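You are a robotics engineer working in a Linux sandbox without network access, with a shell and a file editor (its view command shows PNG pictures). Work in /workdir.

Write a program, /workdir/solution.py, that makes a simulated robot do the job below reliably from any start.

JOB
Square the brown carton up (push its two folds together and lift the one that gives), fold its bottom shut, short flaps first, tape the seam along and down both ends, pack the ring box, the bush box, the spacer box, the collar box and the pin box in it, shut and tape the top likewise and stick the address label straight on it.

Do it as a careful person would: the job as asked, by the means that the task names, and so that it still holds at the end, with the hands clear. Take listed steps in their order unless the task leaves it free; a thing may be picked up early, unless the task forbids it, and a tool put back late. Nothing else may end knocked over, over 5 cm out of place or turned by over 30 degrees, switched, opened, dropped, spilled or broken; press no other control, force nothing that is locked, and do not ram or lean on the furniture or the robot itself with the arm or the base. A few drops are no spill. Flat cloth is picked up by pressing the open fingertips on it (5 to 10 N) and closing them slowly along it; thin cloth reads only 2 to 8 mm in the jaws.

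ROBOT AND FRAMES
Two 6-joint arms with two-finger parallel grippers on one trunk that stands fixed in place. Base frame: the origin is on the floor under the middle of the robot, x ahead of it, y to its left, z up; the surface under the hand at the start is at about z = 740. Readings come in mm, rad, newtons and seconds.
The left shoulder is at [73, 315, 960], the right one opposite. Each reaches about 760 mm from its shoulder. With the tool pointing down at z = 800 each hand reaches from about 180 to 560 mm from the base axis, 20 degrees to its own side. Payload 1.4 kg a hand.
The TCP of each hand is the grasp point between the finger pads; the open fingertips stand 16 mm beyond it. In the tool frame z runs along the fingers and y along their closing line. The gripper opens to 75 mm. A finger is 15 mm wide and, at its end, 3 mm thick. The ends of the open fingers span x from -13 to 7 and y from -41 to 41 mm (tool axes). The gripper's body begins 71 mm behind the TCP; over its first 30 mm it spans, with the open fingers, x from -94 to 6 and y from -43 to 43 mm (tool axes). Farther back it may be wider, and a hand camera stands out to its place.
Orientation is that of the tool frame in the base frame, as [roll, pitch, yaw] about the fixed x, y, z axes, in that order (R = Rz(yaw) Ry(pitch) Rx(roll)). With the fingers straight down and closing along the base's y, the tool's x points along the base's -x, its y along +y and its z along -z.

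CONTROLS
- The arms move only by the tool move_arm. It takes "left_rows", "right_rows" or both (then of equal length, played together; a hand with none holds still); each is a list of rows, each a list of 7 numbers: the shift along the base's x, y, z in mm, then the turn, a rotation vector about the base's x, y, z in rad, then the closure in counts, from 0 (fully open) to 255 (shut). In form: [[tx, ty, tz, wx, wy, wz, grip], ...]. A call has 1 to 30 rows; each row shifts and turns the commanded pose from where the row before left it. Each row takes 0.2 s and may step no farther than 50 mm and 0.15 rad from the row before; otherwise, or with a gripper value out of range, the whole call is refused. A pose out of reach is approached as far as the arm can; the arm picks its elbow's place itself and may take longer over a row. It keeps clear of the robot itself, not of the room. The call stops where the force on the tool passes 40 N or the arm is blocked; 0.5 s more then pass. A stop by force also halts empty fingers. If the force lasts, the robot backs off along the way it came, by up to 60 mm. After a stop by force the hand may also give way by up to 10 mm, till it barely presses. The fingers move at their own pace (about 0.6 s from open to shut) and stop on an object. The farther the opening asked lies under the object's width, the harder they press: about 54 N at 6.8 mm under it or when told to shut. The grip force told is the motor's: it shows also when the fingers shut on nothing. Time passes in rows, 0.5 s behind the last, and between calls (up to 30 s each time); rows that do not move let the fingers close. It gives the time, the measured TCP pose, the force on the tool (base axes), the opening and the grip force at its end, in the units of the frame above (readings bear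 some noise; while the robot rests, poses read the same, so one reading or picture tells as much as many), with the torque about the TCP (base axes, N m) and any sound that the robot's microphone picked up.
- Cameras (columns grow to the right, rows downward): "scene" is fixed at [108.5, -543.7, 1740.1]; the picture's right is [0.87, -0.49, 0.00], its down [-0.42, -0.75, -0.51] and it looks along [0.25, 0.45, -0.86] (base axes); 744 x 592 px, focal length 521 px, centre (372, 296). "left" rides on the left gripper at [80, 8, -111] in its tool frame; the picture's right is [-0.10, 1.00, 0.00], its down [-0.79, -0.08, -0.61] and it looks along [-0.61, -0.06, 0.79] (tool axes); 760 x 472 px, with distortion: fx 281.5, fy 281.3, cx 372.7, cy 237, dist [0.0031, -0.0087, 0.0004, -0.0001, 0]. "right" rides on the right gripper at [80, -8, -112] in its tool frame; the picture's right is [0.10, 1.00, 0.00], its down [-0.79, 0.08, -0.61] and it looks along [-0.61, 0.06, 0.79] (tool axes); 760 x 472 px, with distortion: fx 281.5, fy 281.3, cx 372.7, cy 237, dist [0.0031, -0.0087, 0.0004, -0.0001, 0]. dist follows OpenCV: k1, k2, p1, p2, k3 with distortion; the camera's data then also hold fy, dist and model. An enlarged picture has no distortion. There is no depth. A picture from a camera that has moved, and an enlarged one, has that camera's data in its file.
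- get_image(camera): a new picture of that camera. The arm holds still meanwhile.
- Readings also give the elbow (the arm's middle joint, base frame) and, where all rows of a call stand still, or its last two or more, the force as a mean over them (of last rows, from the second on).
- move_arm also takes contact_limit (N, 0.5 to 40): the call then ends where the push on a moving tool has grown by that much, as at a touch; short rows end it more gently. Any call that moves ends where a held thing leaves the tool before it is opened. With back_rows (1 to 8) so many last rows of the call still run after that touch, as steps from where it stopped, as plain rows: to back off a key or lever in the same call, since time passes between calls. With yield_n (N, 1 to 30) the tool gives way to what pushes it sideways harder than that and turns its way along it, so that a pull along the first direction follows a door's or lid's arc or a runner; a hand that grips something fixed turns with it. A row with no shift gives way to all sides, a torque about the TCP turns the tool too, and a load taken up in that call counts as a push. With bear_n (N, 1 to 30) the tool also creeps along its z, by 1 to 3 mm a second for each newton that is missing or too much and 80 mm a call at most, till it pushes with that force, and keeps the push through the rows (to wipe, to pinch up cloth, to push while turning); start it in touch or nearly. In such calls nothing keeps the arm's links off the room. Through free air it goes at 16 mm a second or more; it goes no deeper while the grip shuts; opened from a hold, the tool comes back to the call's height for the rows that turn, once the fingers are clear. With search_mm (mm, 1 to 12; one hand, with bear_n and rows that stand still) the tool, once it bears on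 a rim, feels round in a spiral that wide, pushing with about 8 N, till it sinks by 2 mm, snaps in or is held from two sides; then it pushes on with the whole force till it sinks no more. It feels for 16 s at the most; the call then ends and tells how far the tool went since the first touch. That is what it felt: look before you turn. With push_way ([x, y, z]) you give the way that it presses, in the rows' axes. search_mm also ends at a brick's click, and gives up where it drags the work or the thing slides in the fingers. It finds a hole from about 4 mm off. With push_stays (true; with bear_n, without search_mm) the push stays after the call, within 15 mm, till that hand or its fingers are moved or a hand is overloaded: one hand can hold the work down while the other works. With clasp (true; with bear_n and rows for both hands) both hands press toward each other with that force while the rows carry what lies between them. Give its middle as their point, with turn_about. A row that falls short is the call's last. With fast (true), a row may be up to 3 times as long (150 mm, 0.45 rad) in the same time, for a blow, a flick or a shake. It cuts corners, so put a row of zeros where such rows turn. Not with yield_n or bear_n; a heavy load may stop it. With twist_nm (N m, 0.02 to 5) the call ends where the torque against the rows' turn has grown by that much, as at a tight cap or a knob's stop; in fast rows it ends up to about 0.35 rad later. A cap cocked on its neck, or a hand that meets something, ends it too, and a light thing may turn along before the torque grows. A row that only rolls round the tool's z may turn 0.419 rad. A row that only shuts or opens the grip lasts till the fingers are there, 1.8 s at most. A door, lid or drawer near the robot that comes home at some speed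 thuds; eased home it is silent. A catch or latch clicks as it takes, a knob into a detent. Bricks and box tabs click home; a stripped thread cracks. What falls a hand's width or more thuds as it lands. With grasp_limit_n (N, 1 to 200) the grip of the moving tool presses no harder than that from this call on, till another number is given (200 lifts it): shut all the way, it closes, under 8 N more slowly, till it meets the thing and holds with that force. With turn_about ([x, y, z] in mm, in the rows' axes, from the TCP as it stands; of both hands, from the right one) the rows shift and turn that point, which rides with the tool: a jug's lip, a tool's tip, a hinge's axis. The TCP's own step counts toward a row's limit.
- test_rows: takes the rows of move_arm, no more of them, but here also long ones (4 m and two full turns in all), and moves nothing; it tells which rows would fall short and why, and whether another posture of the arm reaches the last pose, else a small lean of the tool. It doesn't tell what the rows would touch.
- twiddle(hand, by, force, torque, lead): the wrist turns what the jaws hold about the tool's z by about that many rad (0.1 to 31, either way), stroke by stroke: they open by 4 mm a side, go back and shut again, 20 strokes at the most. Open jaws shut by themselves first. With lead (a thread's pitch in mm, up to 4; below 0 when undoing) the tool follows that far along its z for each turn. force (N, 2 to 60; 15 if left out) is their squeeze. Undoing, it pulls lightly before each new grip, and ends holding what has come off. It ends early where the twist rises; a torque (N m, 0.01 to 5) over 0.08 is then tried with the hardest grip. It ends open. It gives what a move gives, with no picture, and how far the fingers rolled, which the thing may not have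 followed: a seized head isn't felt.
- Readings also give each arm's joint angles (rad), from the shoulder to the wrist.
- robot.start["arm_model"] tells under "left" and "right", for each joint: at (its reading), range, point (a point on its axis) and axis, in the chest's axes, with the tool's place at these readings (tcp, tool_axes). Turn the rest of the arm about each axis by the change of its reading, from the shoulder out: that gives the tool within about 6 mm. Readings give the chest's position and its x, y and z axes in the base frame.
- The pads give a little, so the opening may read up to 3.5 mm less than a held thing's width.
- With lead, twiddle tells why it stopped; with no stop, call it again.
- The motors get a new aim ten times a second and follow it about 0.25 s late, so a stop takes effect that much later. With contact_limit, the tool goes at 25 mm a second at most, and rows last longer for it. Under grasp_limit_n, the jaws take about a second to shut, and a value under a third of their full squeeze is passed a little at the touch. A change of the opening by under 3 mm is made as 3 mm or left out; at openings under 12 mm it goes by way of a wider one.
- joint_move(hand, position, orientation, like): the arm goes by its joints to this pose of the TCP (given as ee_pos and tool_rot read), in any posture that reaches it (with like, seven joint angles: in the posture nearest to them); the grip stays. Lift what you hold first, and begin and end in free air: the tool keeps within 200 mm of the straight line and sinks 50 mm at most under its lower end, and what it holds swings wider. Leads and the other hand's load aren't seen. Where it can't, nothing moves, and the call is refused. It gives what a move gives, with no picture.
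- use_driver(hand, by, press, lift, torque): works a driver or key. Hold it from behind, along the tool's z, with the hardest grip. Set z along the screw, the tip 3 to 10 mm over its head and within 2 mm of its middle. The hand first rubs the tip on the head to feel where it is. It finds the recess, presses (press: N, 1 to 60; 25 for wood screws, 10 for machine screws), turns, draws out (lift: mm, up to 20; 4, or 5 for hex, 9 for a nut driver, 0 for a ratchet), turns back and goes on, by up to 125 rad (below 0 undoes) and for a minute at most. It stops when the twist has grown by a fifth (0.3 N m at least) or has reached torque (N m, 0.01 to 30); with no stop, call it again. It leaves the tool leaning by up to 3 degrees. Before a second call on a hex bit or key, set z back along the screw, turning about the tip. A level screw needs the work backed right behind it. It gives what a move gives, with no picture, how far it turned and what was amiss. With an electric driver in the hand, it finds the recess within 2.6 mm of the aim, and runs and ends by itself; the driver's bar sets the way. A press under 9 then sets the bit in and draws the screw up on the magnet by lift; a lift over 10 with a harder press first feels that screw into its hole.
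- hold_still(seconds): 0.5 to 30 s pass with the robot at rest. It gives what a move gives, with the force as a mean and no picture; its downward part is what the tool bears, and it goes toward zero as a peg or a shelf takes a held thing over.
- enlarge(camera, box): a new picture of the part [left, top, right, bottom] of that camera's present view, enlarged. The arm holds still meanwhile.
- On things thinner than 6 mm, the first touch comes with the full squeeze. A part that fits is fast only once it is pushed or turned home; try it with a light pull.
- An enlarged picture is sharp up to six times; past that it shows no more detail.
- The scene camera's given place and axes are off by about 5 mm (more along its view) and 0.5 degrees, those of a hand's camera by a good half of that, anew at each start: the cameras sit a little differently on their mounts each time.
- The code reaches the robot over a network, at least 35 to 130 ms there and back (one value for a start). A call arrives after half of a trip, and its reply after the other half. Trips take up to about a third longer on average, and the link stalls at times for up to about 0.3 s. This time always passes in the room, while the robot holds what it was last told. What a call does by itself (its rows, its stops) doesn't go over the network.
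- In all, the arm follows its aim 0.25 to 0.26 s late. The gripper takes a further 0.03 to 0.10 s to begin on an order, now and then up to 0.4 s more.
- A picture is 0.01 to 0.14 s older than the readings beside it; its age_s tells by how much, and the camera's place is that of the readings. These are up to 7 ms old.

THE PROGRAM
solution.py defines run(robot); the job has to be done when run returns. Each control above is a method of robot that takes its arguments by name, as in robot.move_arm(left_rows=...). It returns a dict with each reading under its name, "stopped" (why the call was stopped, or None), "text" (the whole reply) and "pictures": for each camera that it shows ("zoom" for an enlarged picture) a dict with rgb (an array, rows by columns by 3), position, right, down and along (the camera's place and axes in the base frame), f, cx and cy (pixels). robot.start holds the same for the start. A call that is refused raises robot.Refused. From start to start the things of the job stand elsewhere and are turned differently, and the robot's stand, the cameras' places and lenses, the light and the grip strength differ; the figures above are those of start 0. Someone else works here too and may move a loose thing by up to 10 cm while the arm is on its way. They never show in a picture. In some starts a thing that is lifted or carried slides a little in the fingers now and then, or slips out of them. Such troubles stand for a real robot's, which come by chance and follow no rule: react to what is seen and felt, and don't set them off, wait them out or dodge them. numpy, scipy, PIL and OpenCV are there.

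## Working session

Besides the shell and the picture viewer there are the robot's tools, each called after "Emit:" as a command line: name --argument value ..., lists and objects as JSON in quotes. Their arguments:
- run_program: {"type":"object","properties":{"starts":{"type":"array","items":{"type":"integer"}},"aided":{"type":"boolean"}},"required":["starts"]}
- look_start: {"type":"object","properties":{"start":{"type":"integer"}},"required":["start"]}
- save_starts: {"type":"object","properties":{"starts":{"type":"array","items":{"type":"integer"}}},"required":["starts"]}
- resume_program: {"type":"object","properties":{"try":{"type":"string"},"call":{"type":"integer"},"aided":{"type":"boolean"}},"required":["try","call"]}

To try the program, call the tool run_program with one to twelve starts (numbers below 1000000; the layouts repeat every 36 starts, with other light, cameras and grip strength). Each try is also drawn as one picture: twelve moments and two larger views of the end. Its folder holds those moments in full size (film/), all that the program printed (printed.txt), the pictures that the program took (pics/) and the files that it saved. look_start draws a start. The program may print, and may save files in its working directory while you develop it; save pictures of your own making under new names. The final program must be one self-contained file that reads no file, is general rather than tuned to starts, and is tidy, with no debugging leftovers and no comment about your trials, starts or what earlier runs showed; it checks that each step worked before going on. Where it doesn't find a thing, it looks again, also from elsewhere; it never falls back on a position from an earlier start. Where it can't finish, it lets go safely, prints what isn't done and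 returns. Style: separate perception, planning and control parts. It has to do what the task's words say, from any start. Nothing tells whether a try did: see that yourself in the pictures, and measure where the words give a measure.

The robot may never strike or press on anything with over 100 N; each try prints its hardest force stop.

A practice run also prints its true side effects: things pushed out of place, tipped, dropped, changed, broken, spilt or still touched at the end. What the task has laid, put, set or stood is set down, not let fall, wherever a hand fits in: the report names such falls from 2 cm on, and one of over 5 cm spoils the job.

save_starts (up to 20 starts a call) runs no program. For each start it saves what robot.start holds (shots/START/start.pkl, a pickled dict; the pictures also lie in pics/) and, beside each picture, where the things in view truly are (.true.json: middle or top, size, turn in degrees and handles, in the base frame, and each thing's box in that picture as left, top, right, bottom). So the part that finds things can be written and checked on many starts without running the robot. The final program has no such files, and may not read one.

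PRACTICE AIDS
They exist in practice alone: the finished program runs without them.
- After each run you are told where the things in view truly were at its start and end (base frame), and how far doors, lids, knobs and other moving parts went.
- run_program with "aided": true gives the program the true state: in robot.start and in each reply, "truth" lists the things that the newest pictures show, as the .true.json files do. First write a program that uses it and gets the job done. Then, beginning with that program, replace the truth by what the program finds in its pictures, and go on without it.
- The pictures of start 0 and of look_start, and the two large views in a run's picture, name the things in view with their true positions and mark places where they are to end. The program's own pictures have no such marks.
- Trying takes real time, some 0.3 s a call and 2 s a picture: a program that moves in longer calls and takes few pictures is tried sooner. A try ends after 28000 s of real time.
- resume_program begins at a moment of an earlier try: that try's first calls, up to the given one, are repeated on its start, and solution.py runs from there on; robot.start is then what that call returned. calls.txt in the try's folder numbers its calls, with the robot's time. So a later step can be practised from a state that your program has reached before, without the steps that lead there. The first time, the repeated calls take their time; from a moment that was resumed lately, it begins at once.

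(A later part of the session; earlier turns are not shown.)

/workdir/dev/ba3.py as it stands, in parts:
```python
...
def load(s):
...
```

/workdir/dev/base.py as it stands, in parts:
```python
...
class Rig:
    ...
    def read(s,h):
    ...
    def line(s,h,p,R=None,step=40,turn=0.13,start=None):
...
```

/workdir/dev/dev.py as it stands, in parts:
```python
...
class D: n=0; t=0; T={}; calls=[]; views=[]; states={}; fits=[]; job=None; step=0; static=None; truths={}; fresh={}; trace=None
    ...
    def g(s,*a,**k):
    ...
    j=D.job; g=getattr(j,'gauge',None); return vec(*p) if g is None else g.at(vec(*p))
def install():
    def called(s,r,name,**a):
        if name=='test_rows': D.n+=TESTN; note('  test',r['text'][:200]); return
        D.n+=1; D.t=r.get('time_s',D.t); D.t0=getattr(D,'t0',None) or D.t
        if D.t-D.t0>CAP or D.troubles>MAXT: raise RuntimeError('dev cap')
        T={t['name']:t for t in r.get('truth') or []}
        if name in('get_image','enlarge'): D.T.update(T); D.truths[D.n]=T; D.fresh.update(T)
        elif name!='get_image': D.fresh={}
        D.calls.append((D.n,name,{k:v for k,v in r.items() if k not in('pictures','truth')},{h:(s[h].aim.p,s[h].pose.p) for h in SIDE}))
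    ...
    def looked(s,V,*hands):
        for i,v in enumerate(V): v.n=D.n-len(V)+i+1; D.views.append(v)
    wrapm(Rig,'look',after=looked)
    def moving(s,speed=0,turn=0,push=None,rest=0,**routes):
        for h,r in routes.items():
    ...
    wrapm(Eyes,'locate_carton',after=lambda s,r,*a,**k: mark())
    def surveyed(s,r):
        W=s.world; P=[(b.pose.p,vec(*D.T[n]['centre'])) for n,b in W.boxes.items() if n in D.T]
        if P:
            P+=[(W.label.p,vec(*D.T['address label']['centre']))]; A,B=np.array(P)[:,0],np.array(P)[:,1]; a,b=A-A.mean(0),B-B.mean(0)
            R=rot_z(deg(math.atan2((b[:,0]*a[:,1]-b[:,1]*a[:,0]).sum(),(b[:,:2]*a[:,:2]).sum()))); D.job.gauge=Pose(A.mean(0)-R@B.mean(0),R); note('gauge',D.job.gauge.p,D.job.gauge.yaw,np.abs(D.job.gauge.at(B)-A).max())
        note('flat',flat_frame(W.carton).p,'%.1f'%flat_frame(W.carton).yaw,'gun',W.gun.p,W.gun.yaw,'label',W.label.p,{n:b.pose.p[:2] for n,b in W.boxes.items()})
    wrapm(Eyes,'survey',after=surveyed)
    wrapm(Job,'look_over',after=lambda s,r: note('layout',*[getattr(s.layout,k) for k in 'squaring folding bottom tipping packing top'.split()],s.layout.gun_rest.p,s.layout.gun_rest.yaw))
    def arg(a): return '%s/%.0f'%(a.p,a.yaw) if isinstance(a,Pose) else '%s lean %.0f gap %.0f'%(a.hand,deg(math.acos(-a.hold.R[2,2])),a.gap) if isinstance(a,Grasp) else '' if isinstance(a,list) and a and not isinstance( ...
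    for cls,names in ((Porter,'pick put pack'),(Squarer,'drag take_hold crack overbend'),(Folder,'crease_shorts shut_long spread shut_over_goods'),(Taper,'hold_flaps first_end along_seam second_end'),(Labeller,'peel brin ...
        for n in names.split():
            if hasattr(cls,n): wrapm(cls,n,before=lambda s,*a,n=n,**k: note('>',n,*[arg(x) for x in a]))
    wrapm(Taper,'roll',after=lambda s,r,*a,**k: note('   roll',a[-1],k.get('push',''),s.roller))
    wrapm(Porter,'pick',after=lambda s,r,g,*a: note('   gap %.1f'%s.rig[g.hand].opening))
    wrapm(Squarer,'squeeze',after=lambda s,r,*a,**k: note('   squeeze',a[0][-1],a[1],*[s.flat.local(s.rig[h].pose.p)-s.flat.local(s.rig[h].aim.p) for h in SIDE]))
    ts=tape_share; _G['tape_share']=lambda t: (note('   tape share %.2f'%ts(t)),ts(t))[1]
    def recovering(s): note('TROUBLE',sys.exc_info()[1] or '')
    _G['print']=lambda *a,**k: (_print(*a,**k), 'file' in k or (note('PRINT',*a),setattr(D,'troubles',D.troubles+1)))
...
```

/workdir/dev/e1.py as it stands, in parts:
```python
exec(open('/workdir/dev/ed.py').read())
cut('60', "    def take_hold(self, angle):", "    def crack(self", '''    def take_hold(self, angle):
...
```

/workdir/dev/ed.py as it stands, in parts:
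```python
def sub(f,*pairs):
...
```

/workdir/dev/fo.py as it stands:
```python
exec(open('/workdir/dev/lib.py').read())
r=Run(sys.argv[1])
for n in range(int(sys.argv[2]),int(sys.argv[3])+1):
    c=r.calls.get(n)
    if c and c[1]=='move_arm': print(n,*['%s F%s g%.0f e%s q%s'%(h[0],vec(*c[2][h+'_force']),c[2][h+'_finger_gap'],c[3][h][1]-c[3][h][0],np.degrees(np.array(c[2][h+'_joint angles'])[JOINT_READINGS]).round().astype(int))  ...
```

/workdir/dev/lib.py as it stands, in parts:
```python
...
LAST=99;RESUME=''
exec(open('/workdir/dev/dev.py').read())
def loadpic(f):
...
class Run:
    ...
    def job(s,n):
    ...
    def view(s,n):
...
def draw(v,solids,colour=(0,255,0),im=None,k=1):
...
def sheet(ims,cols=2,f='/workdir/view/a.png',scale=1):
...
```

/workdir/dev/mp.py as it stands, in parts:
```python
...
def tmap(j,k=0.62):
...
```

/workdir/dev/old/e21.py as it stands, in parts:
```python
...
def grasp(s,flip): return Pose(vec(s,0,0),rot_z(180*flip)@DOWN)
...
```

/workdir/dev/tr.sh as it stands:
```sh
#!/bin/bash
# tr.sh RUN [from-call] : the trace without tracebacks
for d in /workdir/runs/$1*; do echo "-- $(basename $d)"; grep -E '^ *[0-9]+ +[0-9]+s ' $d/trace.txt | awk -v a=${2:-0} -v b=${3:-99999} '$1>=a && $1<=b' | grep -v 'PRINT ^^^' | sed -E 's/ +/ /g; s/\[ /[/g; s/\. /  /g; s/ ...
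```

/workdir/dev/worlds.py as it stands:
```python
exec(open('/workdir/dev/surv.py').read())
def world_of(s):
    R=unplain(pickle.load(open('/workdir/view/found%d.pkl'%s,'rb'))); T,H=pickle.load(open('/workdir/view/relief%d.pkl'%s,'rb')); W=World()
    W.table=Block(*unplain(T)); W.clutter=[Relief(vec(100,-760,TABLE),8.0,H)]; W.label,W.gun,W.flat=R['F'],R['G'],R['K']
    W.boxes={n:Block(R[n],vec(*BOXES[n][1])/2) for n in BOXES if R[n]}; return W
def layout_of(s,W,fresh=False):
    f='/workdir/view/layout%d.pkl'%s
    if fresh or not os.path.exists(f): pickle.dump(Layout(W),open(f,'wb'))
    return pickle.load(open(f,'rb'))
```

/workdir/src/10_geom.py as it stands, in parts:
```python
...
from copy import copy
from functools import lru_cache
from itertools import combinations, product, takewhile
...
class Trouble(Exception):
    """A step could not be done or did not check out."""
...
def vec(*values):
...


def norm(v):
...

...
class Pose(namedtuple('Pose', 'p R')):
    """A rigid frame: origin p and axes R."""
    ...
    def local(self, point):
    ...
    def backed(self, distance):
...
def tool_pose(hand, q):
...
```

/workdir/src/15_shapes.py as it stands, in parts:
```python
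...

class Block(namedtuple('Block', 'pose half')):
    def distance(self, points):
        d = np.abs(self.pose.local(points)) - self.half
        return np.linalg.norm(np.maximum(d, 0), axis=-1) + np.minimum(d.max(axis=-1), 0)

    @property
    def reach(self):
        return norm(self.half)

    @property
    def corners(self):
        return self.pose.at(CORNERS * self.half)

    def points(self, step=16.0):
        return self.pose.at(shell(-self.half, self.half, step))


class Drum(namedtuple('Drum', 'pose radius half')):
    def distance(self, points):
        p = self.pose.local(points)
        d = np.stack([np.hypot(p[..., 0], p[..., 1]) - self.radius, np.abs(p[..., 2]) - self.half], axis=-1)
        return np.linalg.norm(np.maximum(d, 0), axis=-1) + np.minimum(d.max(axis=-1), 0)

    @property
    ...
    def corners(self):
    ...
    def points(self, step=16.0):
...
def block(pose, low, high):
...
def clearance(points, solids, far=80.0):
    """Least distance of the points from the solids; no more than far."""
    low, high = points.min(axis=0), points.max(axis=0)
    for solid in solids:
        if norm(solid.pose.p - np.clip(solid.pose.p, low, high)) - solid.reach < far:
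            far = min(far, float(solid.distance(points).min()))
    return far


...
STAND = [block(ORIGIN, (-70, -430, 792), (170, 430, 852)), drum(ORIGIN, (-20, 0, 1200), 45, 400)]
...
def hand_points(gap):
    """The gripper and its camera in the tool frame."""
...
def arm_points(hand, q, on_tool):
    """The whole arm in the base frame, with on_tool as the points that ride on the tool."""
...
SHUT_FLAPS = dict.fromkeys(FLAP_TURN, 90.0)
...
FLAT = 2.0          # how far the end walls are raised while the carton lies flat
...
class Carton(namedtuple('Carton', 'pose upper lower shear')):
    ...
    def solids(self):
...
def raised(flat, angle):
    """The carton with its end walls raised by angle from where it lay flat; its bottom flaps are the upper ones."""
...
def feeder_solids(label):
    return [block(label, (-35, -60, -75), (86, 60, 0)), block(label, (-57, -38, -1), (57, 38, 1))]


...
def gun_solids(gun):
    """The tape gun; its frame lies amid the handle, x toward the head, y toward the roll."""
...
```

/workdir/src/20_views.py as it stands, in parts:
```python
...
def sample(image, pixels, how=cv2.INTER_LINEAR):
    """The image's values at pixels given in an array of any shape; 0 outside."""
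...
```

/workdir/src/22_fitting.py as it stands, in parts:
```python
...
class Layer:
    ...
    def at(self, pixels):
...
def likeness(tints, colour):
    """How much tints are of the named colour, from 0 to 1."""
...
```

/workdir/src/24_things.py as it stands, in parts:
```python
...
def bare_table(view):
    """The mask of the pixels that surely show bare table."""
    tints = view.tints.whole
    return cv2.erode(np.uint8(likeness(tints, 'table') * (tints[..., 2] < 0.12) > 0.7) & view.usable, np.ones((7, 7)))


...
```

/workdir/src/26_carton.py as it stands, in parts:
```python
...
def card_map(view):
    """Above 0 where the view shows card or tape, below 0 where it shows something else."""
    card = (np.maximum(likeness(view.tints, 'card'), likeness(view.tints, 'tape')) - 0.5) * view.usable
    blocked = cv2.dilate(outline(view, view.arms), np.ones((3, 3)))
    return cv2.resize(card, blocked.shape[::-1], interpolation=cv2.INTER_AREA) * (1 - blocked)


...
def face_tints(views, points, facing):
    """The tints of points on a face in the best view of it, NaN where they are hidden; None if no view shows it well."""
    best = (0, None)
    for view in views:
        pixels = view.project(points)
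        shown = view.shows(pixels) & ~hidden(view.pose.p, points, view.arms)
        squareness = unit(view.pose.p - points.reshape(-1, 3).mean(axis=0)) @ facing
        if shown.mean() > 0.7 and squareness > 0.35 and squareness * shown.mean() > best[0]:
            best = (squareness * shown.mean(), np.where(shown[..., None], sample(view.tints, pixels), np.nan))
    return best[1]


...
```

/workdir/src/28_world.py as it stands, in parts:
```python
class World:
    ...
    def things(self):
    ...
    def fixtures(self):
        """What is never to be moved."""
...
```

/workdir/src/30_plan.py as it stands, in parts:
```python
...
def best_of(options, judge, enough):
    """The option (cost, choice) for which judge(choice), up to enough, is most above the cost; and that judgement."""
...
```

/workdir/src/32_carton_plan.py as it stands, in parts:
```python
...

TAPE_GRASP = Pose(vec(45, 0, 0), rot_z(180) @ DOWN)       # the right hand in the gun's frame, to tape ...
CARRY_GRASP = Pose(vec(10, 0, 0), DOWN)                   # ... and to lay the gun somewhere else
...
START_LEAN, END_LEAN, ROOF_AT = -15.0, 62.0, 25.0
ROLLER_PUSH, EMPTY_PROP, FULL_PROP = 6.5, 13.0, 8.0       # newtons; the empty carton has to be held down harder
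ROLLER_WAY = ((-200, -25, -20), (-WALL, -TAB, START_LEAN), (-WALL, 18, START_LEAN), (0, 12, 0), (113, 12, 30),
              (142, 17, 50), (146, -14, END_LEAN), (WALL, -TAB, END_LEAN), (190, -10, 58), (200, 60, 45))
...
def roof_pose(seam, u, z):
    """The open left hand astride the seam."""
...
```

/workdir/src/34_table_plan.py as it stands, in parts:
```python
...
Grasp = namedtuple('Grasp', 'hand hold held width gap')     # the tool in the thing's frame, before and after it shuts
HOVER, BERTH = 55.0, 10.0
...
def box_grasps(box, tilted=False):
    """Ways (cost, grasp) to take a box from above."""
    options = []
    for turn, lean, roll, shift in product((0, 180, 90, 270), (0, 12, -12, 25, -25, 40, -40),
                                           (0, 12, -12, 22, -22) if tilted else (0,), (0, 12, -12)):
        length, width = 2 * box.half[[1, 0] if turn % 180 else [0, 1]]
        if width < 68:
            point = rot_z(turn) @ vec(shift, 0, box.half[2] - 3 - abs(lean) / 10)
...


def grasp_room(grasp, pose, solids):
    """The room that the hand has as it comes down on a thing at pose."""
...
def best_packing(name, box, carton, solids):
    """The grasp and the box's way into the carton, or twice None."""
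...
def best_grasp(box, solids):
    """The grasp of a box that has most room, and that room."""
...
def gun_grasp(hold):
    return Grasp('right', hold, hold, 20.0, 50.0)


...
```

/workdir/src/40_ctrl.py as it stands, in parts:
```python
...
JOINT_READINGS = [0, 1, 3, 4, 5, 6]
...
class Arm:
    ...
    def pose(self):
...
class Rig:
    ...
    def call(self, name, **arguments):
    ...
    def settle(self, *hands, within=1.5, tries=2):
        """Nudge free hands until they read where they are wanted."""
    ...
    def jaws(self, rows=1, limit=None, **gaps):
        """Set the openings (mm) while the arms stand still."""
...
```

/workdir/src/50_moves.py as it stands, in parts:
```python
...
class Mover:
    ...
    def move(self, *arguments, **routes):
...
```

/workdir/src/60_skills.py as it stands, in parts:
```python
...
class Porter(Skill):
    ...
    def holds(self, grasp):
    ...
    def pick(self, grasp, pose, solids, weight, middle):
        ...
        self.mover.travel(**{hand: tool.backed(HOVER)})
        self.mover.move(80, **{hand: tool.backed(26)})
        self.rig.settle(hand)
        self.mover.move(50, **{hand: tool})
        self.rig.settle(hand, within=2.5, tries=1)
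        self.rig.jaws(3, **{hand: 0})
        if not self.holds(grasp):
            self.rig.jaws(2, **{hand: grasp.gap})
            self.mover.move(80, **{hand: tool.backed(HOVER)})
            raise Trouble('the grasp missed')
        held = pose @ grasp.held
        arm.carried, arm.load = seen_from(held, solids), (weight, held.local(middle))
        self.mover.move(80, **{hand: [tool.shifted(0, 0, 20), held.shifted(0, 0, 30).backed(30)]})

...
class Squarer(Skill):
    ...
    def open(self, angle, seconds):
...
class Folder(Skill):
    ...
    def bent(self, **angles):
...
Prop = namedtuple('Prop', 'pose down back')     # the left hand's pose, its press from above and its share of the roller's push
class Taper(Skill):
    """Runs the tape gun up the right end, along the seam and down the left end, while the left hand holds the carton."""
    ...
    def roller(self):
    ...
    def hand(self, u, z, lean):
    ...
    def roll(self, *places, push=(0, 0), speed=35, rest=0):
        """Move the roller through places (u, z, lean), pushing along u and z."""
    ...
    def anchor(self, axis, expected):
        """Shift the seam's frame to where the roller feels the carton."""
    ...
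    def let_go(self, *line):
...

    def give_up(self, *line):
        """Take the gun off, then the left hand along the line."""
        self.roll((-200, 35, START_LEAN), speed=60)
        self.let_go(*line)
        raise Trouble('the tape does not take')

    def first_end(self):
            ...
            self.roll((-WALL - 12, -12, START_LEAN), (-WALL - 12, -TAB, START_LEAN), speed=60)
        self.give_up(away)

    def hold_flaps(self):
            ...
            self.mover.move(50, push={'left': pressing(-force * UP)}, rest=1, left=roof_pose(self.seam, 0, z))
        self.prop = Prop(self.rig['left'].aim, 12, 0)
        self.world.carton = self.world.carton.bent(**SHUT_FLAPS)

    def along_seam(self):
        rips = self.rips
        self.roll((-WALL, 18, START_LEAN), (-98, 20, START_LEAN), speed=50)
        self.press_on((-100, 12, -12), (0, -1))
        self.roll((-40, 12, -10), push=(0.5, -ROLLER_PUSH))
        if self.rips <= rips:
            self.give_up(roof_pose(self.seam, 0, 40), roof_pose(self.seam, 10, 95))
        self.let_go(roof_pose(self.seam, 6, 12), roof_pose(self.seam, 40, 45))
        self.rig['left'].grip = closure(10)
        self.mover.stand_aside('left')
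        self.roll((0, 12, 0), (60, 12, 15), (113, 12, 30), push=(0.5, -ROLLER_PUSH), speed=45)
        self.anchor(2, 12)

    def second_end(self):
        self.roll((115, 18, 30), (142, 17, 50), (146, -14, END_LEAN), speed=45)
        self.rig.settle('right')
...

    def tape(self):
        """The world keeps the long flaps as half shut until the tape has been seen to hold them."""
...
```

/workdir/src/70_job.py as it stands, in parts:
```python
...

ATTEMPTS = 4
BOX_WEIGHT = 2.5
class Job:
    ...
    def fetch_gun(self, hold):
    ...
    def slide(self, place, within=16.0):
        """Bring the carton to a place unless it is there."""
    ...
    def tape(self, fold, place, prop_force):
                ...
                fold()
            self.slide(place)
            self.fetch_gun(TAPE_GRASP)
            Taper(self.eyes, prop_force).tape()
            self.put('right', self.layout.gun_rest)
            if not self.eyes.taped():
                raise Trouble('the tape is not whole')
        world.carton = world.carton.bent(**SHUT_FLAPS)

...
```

```bash
cd /workdir && cat > /tmp/e2.py <<'EOF'
exec(open('/workdir/dev/ed.py').read())
sub('26',"""    card = (np.maximum(likeness(view.tints, 'card'), likeness(view.tints, 'tape')) - 0.5) * view.usable""","""    tints = view.tints.whole
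    card = (np.maximum(likeness(tints, 'card'), likeness(tints, 'tape')) - 0.5) * view.usable""",
"sample(view.tints, pixels), np.nan","view.tints.at(pixels), np.nan")
sub('15',"""        d = np.abs(self.pose.local(points)) - self.half
        return np.linalg.norm(np.maximum(d, 0), axis=-1) + np.minimum(d.max(axis=-1), 0)
""","""        return signed_distance(*(np.abs(self.pose.local(points)) - self.half).T).T
""","""        p = self.pose.local(points)
        d = np.stack([np.hypot(p[..., 0], p[..., 1]) - self.radius, np.abs(p[..., 2]) - self.half], axis=-1)
        return np.linalg.norm(np.maximum(d, 0), axis=-1) + np.minimum(d.max(axis=-1), 0)
""","""        x, y, z = self.pose.local(points).T
        return signed_distance(np.hypot(x, y) - self.radius, np.abs(z) - self.half).T
""","""class Block(namedtuple""",'''def signed_distance(*beyond):
    """The distance from a solid, below 0 within it, given how far points lie beyond each pair of its faces."""
    return np.sqrt(sum(np.maximum(d, 0) ** 2 for d in beyond)) + np.minimum(reduce(np.maximum, beyond), 0)


class Block(namedtuple''',
"block(label, (-57, -38, -1), (57, 38, 1))","block(label, (-57, -38, -25), (57, 38, 1))",
"    low, high = points.min(axis=0), points.max(axis=0)\n","    columns = np.ascontiguousarray(points.T)\n    low, high = columns.min(axis=1), columns.max(axis=1)\n")
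sub('10',"import lru_cache","import lru_cache, reduce")
sub('32',"TAPE_GRASP = Pose(vec(45, 0, 0)","TAPE_GRASP = Pose(vec(52, 0, 0)","(0, 12, 0), (113, 12, 30),","(0, 12, 0), (100, 12, 27),")
sub('70',"ATTEMPTS = 4","ATTEMPTS = 6",
"""            self.slide(place)
            self.fetch_gun(TAPE_GRASP)
            Taper(self.eyes, prop_force).tape()
""","""            self.slide(place)
            taper = Taper(self.eyes, prop_force)
            taper.set_flaps()
            self.fetch_gun(TAPE_GRASP)
            taper.tape()
""")
sub('60',"""        self.prop = Prop(self.rig['left'].aim, 12, 0)
        self.world.carton = self.world.carton.bent(**SHUT_FLAPS)

    def along_seam(self):
        rips = self.rips
""",'''        self.prop = Prop(self.rig['left'].aim, 12, 0)

    def let_flaps_go(self):
        self.let_go(roof_pose(self.seam, 0, 40), roof_pose(self.seam, 10, 95))

    def set_flaps(self):
        """Hold the long flaps shut for a while, so that they spring back less."""
        self.hold_flaps()
        self.rig.call('hold_still', seconds=4.0)
        self.let_flaps_go()

    def along_seam(self):
        rips, self.world.carton = self.rips, self.world.carton.bent(**SHUT_FLAPS)
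''',
"""    def give_up(self, *line):
        \"\"\"Take the gun off, then the left hand along the line.\"\"\"
        self.roll((-200, 35, START_LEAN), speed=60)
        self.let_go(*line)
        raise""","""    def give_up(self, let_go):
        \"\"\"Take the gun off, then the left hand.\"\"\"
        self.roll((-200, 35, START_LEAN), speed=60)
        let_go()
        raise""",
"self.give_up(away)","self.give_up(lambda: self.let_go(away))",
"self.give_up(roof_pose(self.seam, 0, 40), roof_pose(self.seam, 10, 95))","self.give_up(self.let_flaps_go)",
"""(113, 12, 30), push=(0.5, -ROLLER_PUSH), speed=45)
        self.anchor(2, 12)
""","""(100, 12, 27), push=(0.5, -ROLLER_PUSH), speed=45)
        if abs(self.roller[2] - 12) < 12:
            self.anchor(2, 12)
""",
"self.roll((115, 18, 30), (142, 17, 50)","self.roll((104, 17, 28), (120, 17, 34), (142, 17, 50)",
"""        self.mover.move(50, **{hand: tool})
        self.rig.settle(hand, within=2.5, tries=1)
        self.rig.jaws(3, **{hand: 0})
        if not self.holds(grasp):
            self.rig.jaws(2, **{hand: grasp.gap})
            self.mover.move(80, **{hand: tool.backed(HOVER)})
            raise Trouble('the grasp missed')
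""","""        self.mover.move(50, **{hand: tool})
        blocked = norm(arm.pose.p - tool.p) > 11
        if not blocked:
            self.rig.settle(hand, within=2.5, tries=1)
            self.rig.jaws(3, **{hand: 0})
        if blocked or not self.holds(grasp):
            self.rig.jaws(2, **{hand: grasp.gap})
            self.mover.move(80, **{hand: tool.backed(HOVER)})
            raise Trouble('the hand met something' if blocked else 'the grasp missed')
""")
sub('dev/dev.py',"""        for i,v in enumerate(V): v.n=D.n-len(V)+i+1; D.views.append(v)
""","""        for i,v in enumerate(V): v.n=D.n-len(V)+i+1; D.views.append(v)
        if D.job.layout: prune(16)
""","def install():","""def prune(keep):
    for v in D.views[:len(D.views)-keep]: v.rgb=v.tints=v.shades=v.usable=None
def install():""","    def surveyed(s,r):\n","    def surveyed(s,r):\n        prune(0)\n",
"(Taper,'hold_flaps first_end","(Taper,'set_flaps hold_flaps first_end","(Porter,'pick put pack')","(Porter,'pick put pack draw')")
EOF
python3 /tmp/e2.py && cat > dev/lay.py <<'EOF'
exec(open('/workdir/dev/worlds.py').read())
ALL=sorted(int(f.split('found')[1][:-4]) for f in glob.glob('/workdir/view/found*.pkl'))
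if __name__=='__main__':
    k=int(sys.argv[1])
    for s in ALL[k::2]:
        W=world_of(s); W.carton=raised(W.flat,FLAT); t=time.time()
        try: L=layout_of(s,W,True); print(s,*[getattr(L,k) for k in 'squaring folding bottom tipping packing top'.split()],L.gun_rest.p[:2],'%.0f'%L.gun_rest.yaw,'%.0fs'%(time.time()-t),flush=True)
        except Trouble as e: print(s,e)
EOF
(OMP_NUM_THREADS=1 python3 dev/lay.py 0 > /tmp/l0 & OMP_NUM_THREADS=1 python3 dev/lay.py 1 > /tmp/l1; wait); sort -n /tmp/l0 /tmp/l1 | sed 's/\. / /g; s/\.\]/]/g; s/  */ /g'; python3 - <<'EOF'
import pickle,glob
# how far off the pose is right after the descent of past picks
exec(open('/workdir/dev/lib.py').read())
out=[]
for d in sorted(glob.glob('/workdir/runs/091_*'))+sorted(glob.glob('/workdir/runs/090_*')):
    try: log=pickle.load(open(d+'/log.pkl','rb'))
    except Exception: continue
    C={c[0]:c for c in log['calls']}
    L=open(d+'/trace.txt').read().split('\n')
    for i,l in enumerate(L):
        if '> pick' in l:
            h=l.split()[4]; n0=int(l.split()[0]); n1=next((int(m.split()[0]) for m in L[i+1:] if m.strip() and ('gap' in m or 'PRINT' in m)),None)
            if n1 is None: continue
            zs=[(C[n][3][h][0][2],np.linalg.norm(C[n][3][h][0]-C[n][3][h][1])) for n in range(n0+1,n1+1) if n in C]
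            zmin=min(z for z,_ in zs); out.append((round(next(e for z,e in zs if z<zmin+0.01),1),d[-7:],n0))
print(sorted(out)[::-1][:14],len(out),np.median([o[0] for o in out]))
EOF
```

```text
0 [390 -35 0] [400 0 0] [465 -65 48] [400 0 0] [390 -25 0] [440 -85 36] [ 350 -400] -90 29s
1 [450 -35 0] [420 0 0] [ 465 -115 42] [440 0 0] [410 0 0] [460 -85 36] [ 410 -420] -90 12s
2 [410 -10 0] [400 0 0] [ 465 -140 42] [420 0 0] [390 0 0] [440 -85 36] [ 390 -460] -100 7s
3 [370 -35 0] [340 -25 0] [ 445 -115 42] [400 0 0] [390 -25 0] [440 -85 36] [ 330 -400] -90 24s
4 [410 -60 0] [400 0 0] [ 465 -115 42] [420 0 0] [390 0 0] [440 -85 36] [ 370 -420] -90 8s
5 [410 -35 0] [400 0 0] [ 465 -115 42] [400 0 0] [390 0 0] [440 -85 36] [ 330 -340] -80 4s
6 [410 -35 0] [400 0 0] [ 465 -115 42] [420 0 0] [390 0 0] [440 -85 36] [ 370 -460] -100 5s
7 [410 -35 0] [400 0 0] [ 465 -115 42] [420 0 0] [390 0 0] [440 -85 36] [ 370 -420] -100 5s
8 [390 -35 0] [400 0 0] [ 445 -165 36] [380 0 0] [390 -50 0] [ 420 -110 30] [ 310 -360] -90 58s
9 [390 -60 0] [380 -25 0] [ 425 -165 36] [380 25 0] [390 0 0] [ 420 -110 30] [ 310 -420] -110 52s
10 [370 -35 0] [340 -25 0] [ 465 -115 42] [400 0 0] [390 0 0] [440 -85 36] [ 330 -460] -110 15s
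11 [410 -35 0] [400 0 0] [ 465 -115 42] [420 0 0] [390 0 0] [440 -85 36] [ 350 -400] -90 5s
12 [430 -35 0] [400 0 0] [ 465 -115 42] [420 0 0] [390 0 0] [440 -85 36] [ 350 -360] -80 5s
13 [410 -35 0] [400 0 0] [ 425 -165 36] [400 0 0] [390 -25 0] [ 420 -110 30] [ 230 -360] -90 46s
14 [470 -60 0] [420 0 0] [ 465 -115 42] [460 -50 0] [430 0 0] [460 -85 36] [ 370 -360] -80 11s
16 [330 -60 0] [340 -25 0] [ 425 -165 36] [380 25 0] [390 0 0] [440 -85 30] [ 270 -420] -100 50s
17 [430 -35 0] [400 0 0] [ 465 -115 42] [420 0 0] [390 0 0] [440 -85 36] [ 390 -400] -90 5s
18 [410 15 0] [400 0 0] [ 465 -115 42] [400 0 0] [390 0 0] [440 -85 36] [ 390 -420] -110 5s
19 [410 -35 0] [400 0 0] [ 465 -115 42] [420 0 0] [390 0 0] [440 -85 36] [ 370 -400] -90 5s
21 [430 -35 0] [400 0 0] [ 465 -115 42] [420 0 0] [390 0 0] [440 -85 36] [ 390 -400] -90 5s
22 [370 -60 0] [380 -25 0] [ 465 -115 42] [400 0 0] [390 -25 0] [440 -85 36] [ 330 -460] -100 17s
23 [330 -60 0] [340 -25 0] [445 -90 42] [400 -25 0] [390 0 0] [440 -85 30] [ 270 -440] -110 34s
[(np.float64(43.1), 'start30', 115), (np.float64(43.0), 'start30', 99), (np.float64(21.7), '_start8', 791), (np.float64(18.1), 'start16', 83), (np.float64(15.8), 'start30', 129), (np.float64(14.9), 'start13', 88), (np.float64(13.3), 'start16', 107), (np.float64(5.3), '_start8', 527), (np.float64(5.2), 'start13', 435), (np.float64(4.9), '_start8', 625), (np.float64(4.8), '_start8', 497), (np.float64(4.5), 'start13', 373), (np.float64(4.5), 'start13', 311), (np.float64(3.8), 'start13', 120)] 55 2.7
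```

```bash
cd /workdir && cat > /tmp/m.py <<'EOF'
import sys
exec(open('/workdir/dev/lay.py').read().split("if __name__")[0])
exec(open('/workdir/dev/mp.py').read().split('\n',1)[1].split("if __name__")[0])
class J: pass
ims=[]
for s in map(int,sys.argv[1:]):
    W=world_of(s); W.carton=raised(W.flat,FLAT); j=J(); j.world=W; j.layout=layout_of(s,W); ims.append(tmap(j,0.42)); cv2.putText(ims[-1],str(s),(4,14),0,0.5,(0,0,0),1)
    k=0.42; c=W.flat.at(np.array([(-137,-290,0),(-137,121,0),(137,121,0),(137,-290,0)])); cv2.polylines(ims[-1],[np.int32(np.c_[(720-c[:,1])*k,(760-c[:,0])*k])],True,(120,70,20),1)
sheet(ims,3)
EOF
python3 /tmp/m.py 0 1 2 3 4 8 9 10 13 14 16 22 23 7 18
```

```text
(no output)
```

```bash
cd /workdir && W=170 dev/tr.sh 091_start8 770 830 | head -30; grep -n "gun back" runs/091_start8/trace.txt
```

```text
-- 091_start8
 771 1415s carton [390.1 -70.4 7.3] z 795 up 1.00 shear 1.8 l=90 r=90 n=92 f=90 fit 0.80 moved [-13.6 -1.5 -5.3] err [-3.1 0.4 2.6] | lb=90 bt=90 ft=90 lt=90 rt=90 bw=92 
 771 1415s > carry 
 785 1436s carton [389.8 -70 7.4] z 794 up 1.00 shear 1.8 l=90 r=90 n=93 f=90 fit 0.79 moved [-13.9 -1.1 -5.2] err [-4 -0.2 2.1] | lb=90 bt=90 ft=90 lt=90 rt=90 bw=92 lw=
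 791 1450s red tape gun [321.8 -365.7 769 ] -80 err [-4.9 2.3 0 ] 0.7 tilt 0
 791 1450s > pick right lean 0 gap 50 [321.8 -365.7 769 ]/-80 4.0 [353.9 -461.5 769 ]
 798 1462s !! stopped stopped in row 1 (right hand): the force on the tool passed its limit at 40 N (the readings are from after the stop); the commanded pose is now the 
 800 1465s PRINT gun back: the grasp missed
 800 1465s > recover
 807 1478s carton [391.8 -68.7 8.7] z 793 up 1.00 shear 3.9 l=87 r=88 n=94 f=75 fit 0.78 moved [2.1 1.3 1.2] err [-1.9 1.2 0.9] | bt=90 ft=90 lt=90 rt=90 bw=92 lw=88 rw=8
 811 1482s carton [391.8 -70.8 8.5] z 792 up 1.00 shear 2.7 l=89 r=87 n=93 f=90 fit 0.79 moved [2 -0.8 1.1] err [-1.9 -0.9 -0.5] | bb=90 rb=90 bt=90 ft=90 lt=90 rt=90 bw=
 817 1498s red tape gun [372.8 -352.9 769 ] -106 err [-2 6.3 0 ] 0.7 tilt 0
 822 1504s red tape gun [373.4 -353.3 769 ] -106 err [-1.9 6 0 ] 0.4 tilt 0
 822 1504s > pick right lean 0 gap 50 [373.4 -353.3 769 ]/-106 4.0 [359.7 -453.5 769 ]
 828 1514s gap 21.8
 828 1514s > put right lean 0 gap 50 [280.8 -297.7 769 ]/0
216: 742  1350s == 14 gun back
226: 800  1465s PRINT gun back: the grasp missed
```

View /workdir/view/a.png

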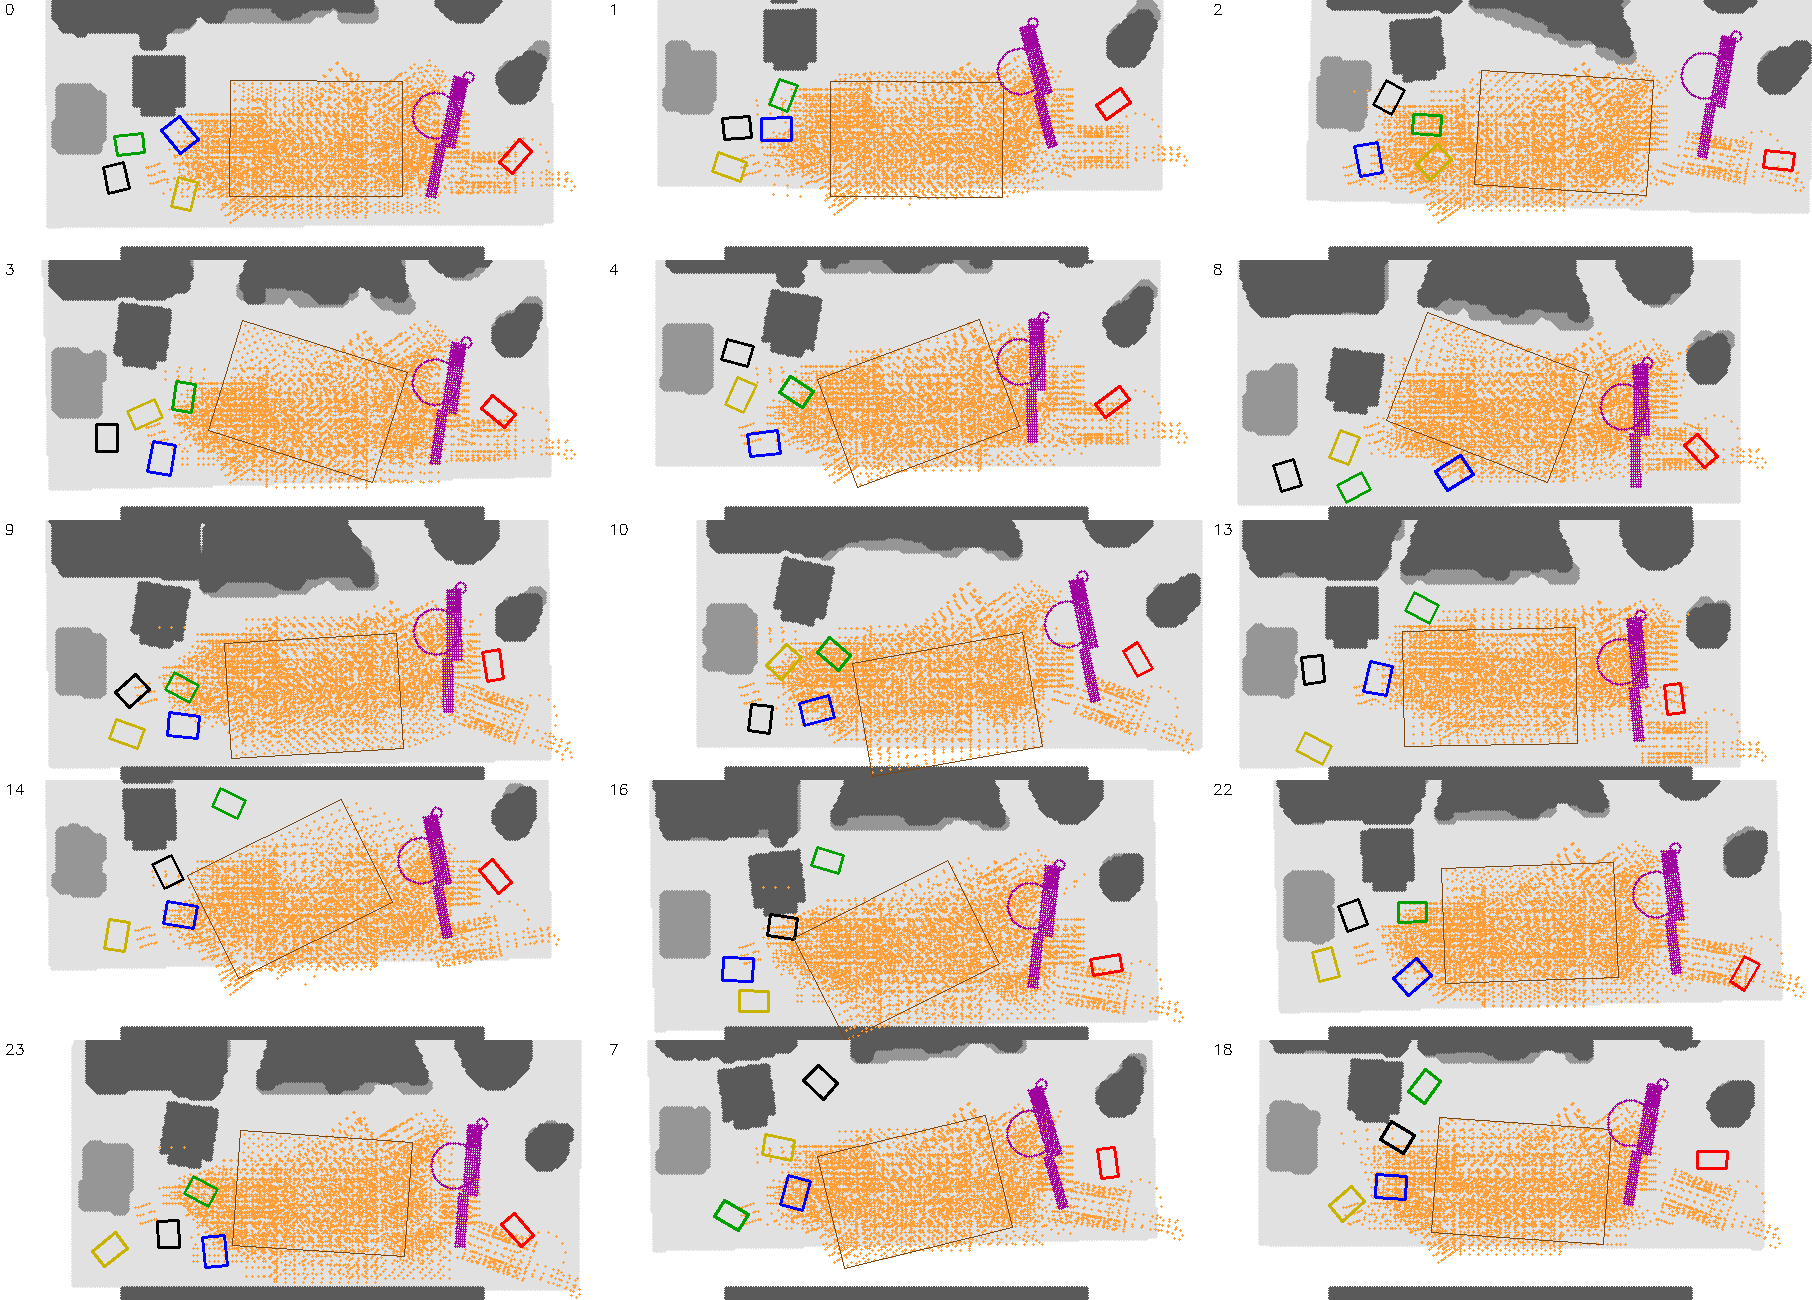

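```bash
cd /workdir && python3 - <<'EOF'
exec(open('/workdir/dev/lib.py').read())
r=Run('091_start8')
for n in range(786,801):
    c=r.calls[n]; print(n,c[1],c[3]['right'][0],c[3]['right'][1],c[2].get('right_force'),c[2].get('right_finger_gap'))
for n in sorted(r.truths):
    if 780<n<825 and 'red tape gun' in r.truths[n]: t=r.truths[n]['red tape gun']; print(n,t['centre'],t['yaw'],t.get('tilt'))
EOF
```

```text
786 move_arm [ 288.1 -137.1 1066.8] [ 283.9 -139.3 1063.5] [0.7, -1.3, -4.6] 64.6
787 move_arm [ 288.1 -137.1 1066.8] [ 284.5 -139.3 1064.1] [1.1, -0.7, -4.0] 49.4
788 move_arm [ 331.7 -369.8  824. ] [ 326.  -369.6  821.8] [0.8, 1.0, 3.5] 49.4
789 move_arm [ 241.6 -447.8 1005.9] [ 236.9 -448.1 1001.9] [1.5, 1.0, -5.1] 49.4
790 move_arm [ 241.6 -447.8 1005.9] [ 236.1 -447.7 1002.7] [2.8, 2.6, -3.8] 49.4
791 get_image [ 241.6 -447.8 1005.9] [ 236.1 -447.7 1002.7] None None
792 move_arm [ 323.5 -375.5  824. ] [ 315.2 -377.2  820.7] [0.6, -2.0, 3.3] 49.4
793 move_arm [ 323.5 -375.5  795. ] [ 315.5 -376.   795.9] [-1.1, -2.1, 6.4] 49.4
794 move_arm [ 323.5 -375.5  795. ] [ 316.  -374.1  794.7] [-7.6, 0.8, 6.2] 49.4
795 move_arm [ 323.5 -375.5  795. ] [ 322.2 -373.1  795.5] [-6.6, 0.4, 8.1] 49.4
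796 move_arm [ 323.5 -375.5  769. ] [ 322.  -370.4  790. ] [-1.7, -1.2, 23.2] 49.2
797 move_arm [ 323.5 -375.5  769. ] [ 320.6 -369.6  786.6] [-11.0, 0.0, 34.9] 49.0
798 move_arm [ 323.5 -375.5  769. ] [ 335.4 -368.3  790.1] [-2.1, -0.6, 13.1] 12.5
799 move_arm [ 335.2 -367.6  789.6] [ 335.3 -365.7  791.6] [-2.7, -0.2, 4.0] 50.4
800 move_arm [ 323.5 -375.5  824. ] [ 324.8 -376.1  820.4] [-0.2, -0.6, -4.7] 50.4
791 [359.0, -456.0, 769.0] -81.0 0
817 [365.0, -453.0, 769.0] -107.0 0
822 [365.0, -453.0, 769.0] -107.0 0
```

```bash
cd /workdir && python3 dev/fo.py 091_start8 792 799 right; python3 - <<'EOF'
exec(open('/workdir/dev/lib.py').read())
r=Run('091_start8'); j=r.job(791); g=j.world.gun
for n in (793,795,796,797):
    c=r.calls[n]; q=np.degrees(np.array(c[2]['right_joint angles'])[JOINT_READINGS])+j.rig['right'].fault[:6]
    P=arm_points('right',q,hand_points(50)); 
    print(n,q,g.local(tool_pose('right',q).p),{k:round(clearance(P,v),1) for k,v in j.world.things().items()},clearance(P,j.world.clutter),clearance(P,STAND))
print(j.rig['right'].fault)
v=r.view(791); sheet([draw(v,gun_solids(g))],1)
EOF
```

```text
792 r F[ 0.6 -2.   3.3] g49 e[-8.4 -1.7 -3.3] q[-26  15 125  40  87  51]
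793 r F[-1.1 -2.1  6.4] g49 e[-8.  -0.5  0.9] q[-25  19 127  35  87  53]
794 r F[-7.6  0.8  6.2] g49 e[-7.6  1.4 -0.3] q[-25  19 127  35  87  53]
795 r F[-6.6  0.4  8.1] g49 e[-1.4  2.4  0.5] q[-24  19 126  35  87  54]
796 r F[-1.7 -1.2 23.2] g49 e[-1.5  5.1 21. ] q[-25  20 127  33  84  53]
797 r F[-11.    0.   34.9] g49 e[-2.9  5.9 17.6] q[-25  21 127  33  84  53]
798 r F[-2.1 -0.6 13.1] g12 e[11.9  7.2 21.1] q[-25  21 127  31  83  53]
799 r F[-2.7 -0.2  4. ] g50 e[0.1 1.9 2. ] q[-25  21 127  31  82  53]
793 [-24.3  19.2 127.5  33.6  89.9  55.8] [ 9.6 -6.3 28.4] {'feeder': 80.0, 'gun': 8.6, 'carton': 80.0} 80.0 69.14327612226623
795 [-23.3  19.8 126.6  33.3  89.9  56.5] [ 8.3  1.4 28.4] {'feeder': 80.0, 'gun': 13.5, 'carton': 80.0} 76.46167149181903 68.94171434661996
796 [-24.2  20.6 127.7  31.3  87.5  55.9] [ 5.2  1.1 22.6] {'feeder': 80.0, 'gun': 13.4, 'carton': 80.0} 77.66881855573305 68.66609403864925
797 [-24.1  21.3 127.7  31.2  87.6  55.9] [ 4.2 -0.1 19.2] {'feeder': 80.0, 'gun': 14.8, 'carton': 80.0} 78.1464729075679 68.41706275514957
[ 1.2  0.3  0.3 -1.4  3.2  3.  -1.  -2.8  2.8 -0.1  0.5  0.1]
```

View /workdir/view/a.png

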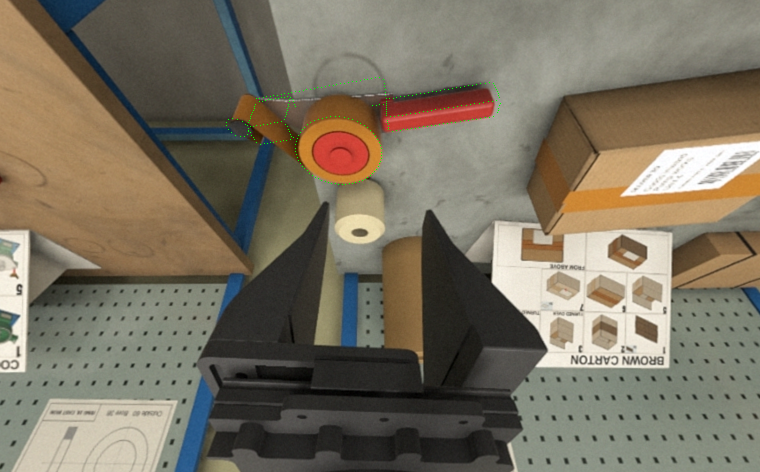

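```bash
cd /workdir && cat > /tmp/e3.py <<'EOF'
exec(open('/workdir/dev/ed.py').read())
sub('60',"""        self.mover.move(80, **{hand: tool.backed(26)})
        self.rig.settle(hand)
""","""        self.mover.move(80, **{hand: tool.backed(solids[0].corners[:, 2].max() - tool.p[2] + 23)})
        self.rig.settle(hand)
""")
sub('34',"return Grasp('right', hold, hold, 20.0, 50.0)","return Grasp('right', hold, hold, 20.0, 54.0)","if width < 68:","if width < 60:")
EOF
python3 /tmp/e3.py; cat > /tmp/g.py <<'EOF'
exec(open('/workdir/dev/lay.py').read().split("if __name__")[0])
for s in ALL:
    W=world_of(s); W.carton=raised(W.flat,FLAT); L=layout_of(s,W); o=[]
    for n,b in W.boxes.items():
        S=W.fixtures(); g,w=best_of(box_grasps(b), lambda g: 2*grasp_room(g,b.pose,S),24); g2,w2=best_grasp(b,S)
        way=b.distance(L.busy).min()<BERTH-4; pk=best_packing(n,b,L.open_carton,S)[0]
        o.append('%s%s%s %.0f/%.0f'%(n[0],'W' if way else '','' if pk else 'U',min(w/2,20),min(w2,20)))
    print(s,' | '.join(o))
EOF
python3 /tmp/g.py
```

```text
0 rW 15/15 | b 20/20 | s 13/13 | c 13/13 | pW 17/17
1 rW 20/20 | b 20/20 | s 19/19 | c 20/20 | p 14/14
2 rW 20/20 | bWU 20/20 | sW 20/20 | cW 10/10 | pW 20/20
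3 r 20/20 | b 20/20 | sW 16/16 | c 12/12 | pW 20/20
4 r 20/20 | b 19/19 | sWU 13/13 | c 19/19 | pW 20/20
5 rW 20/20 | b 15/15 | s 20/20 | c 20/20 | p 19/19
6 rWU 20/20 | b 20/20 | sW 20/20 | c 7/10 | pW 20/20
7 rWU 20/20 | bW 20/20 | s 20/20 | c 6/10 | p 18/18
8 rWU 20/20 | b 15/15 | s 13/13 | c 20/20 | pW 20/20
9 r 20/20 | b 20/20 | sW 20/20 | c 14/14 | p 19/19
10 rW 20/20 | bW 16/16 | sWU 20/20 | c 20/20 | p 18/18
11 rW 20/20 | b 20/20 | s 20/20 | c 12/12 | p 20/20
12 r 20/20 | bW 20/20 | s 16/16 | c 15/15 | pW 20/20
13 rW 14/14 | b 20/20 | sW 14/14 | cU -5/-5 | p 20/20
14 rW 20/20 | b 20/20 | sU -183/-41 | c 19/19 | p 18/18
16 r 20/20 | b 9/15 | s 11/11 | cWU -0/-0 | pW 20/20
17 rW 20/20 | b 20/20 | sW 19/19 | c 20/20 | pW 20/20
18 rW 20/20 | b 20/20 | sU -6/4 | cW 15/15 | p 20/20
19 rW 20/20 | b 15/15 | sWU 11/11 | c 16/16 | pW 20/20
21 rW 20/20 | b 20/20 | sWU 20/20 | c 14/14 | pW 20/20
22 rW 20/20 | b 11/11 | sWU 11/11 | c 6/6 | pW 20/20
23 rWU 20/20 | b 20/20 | sWU 20/20 | c 20/20 | pW 20/20
```

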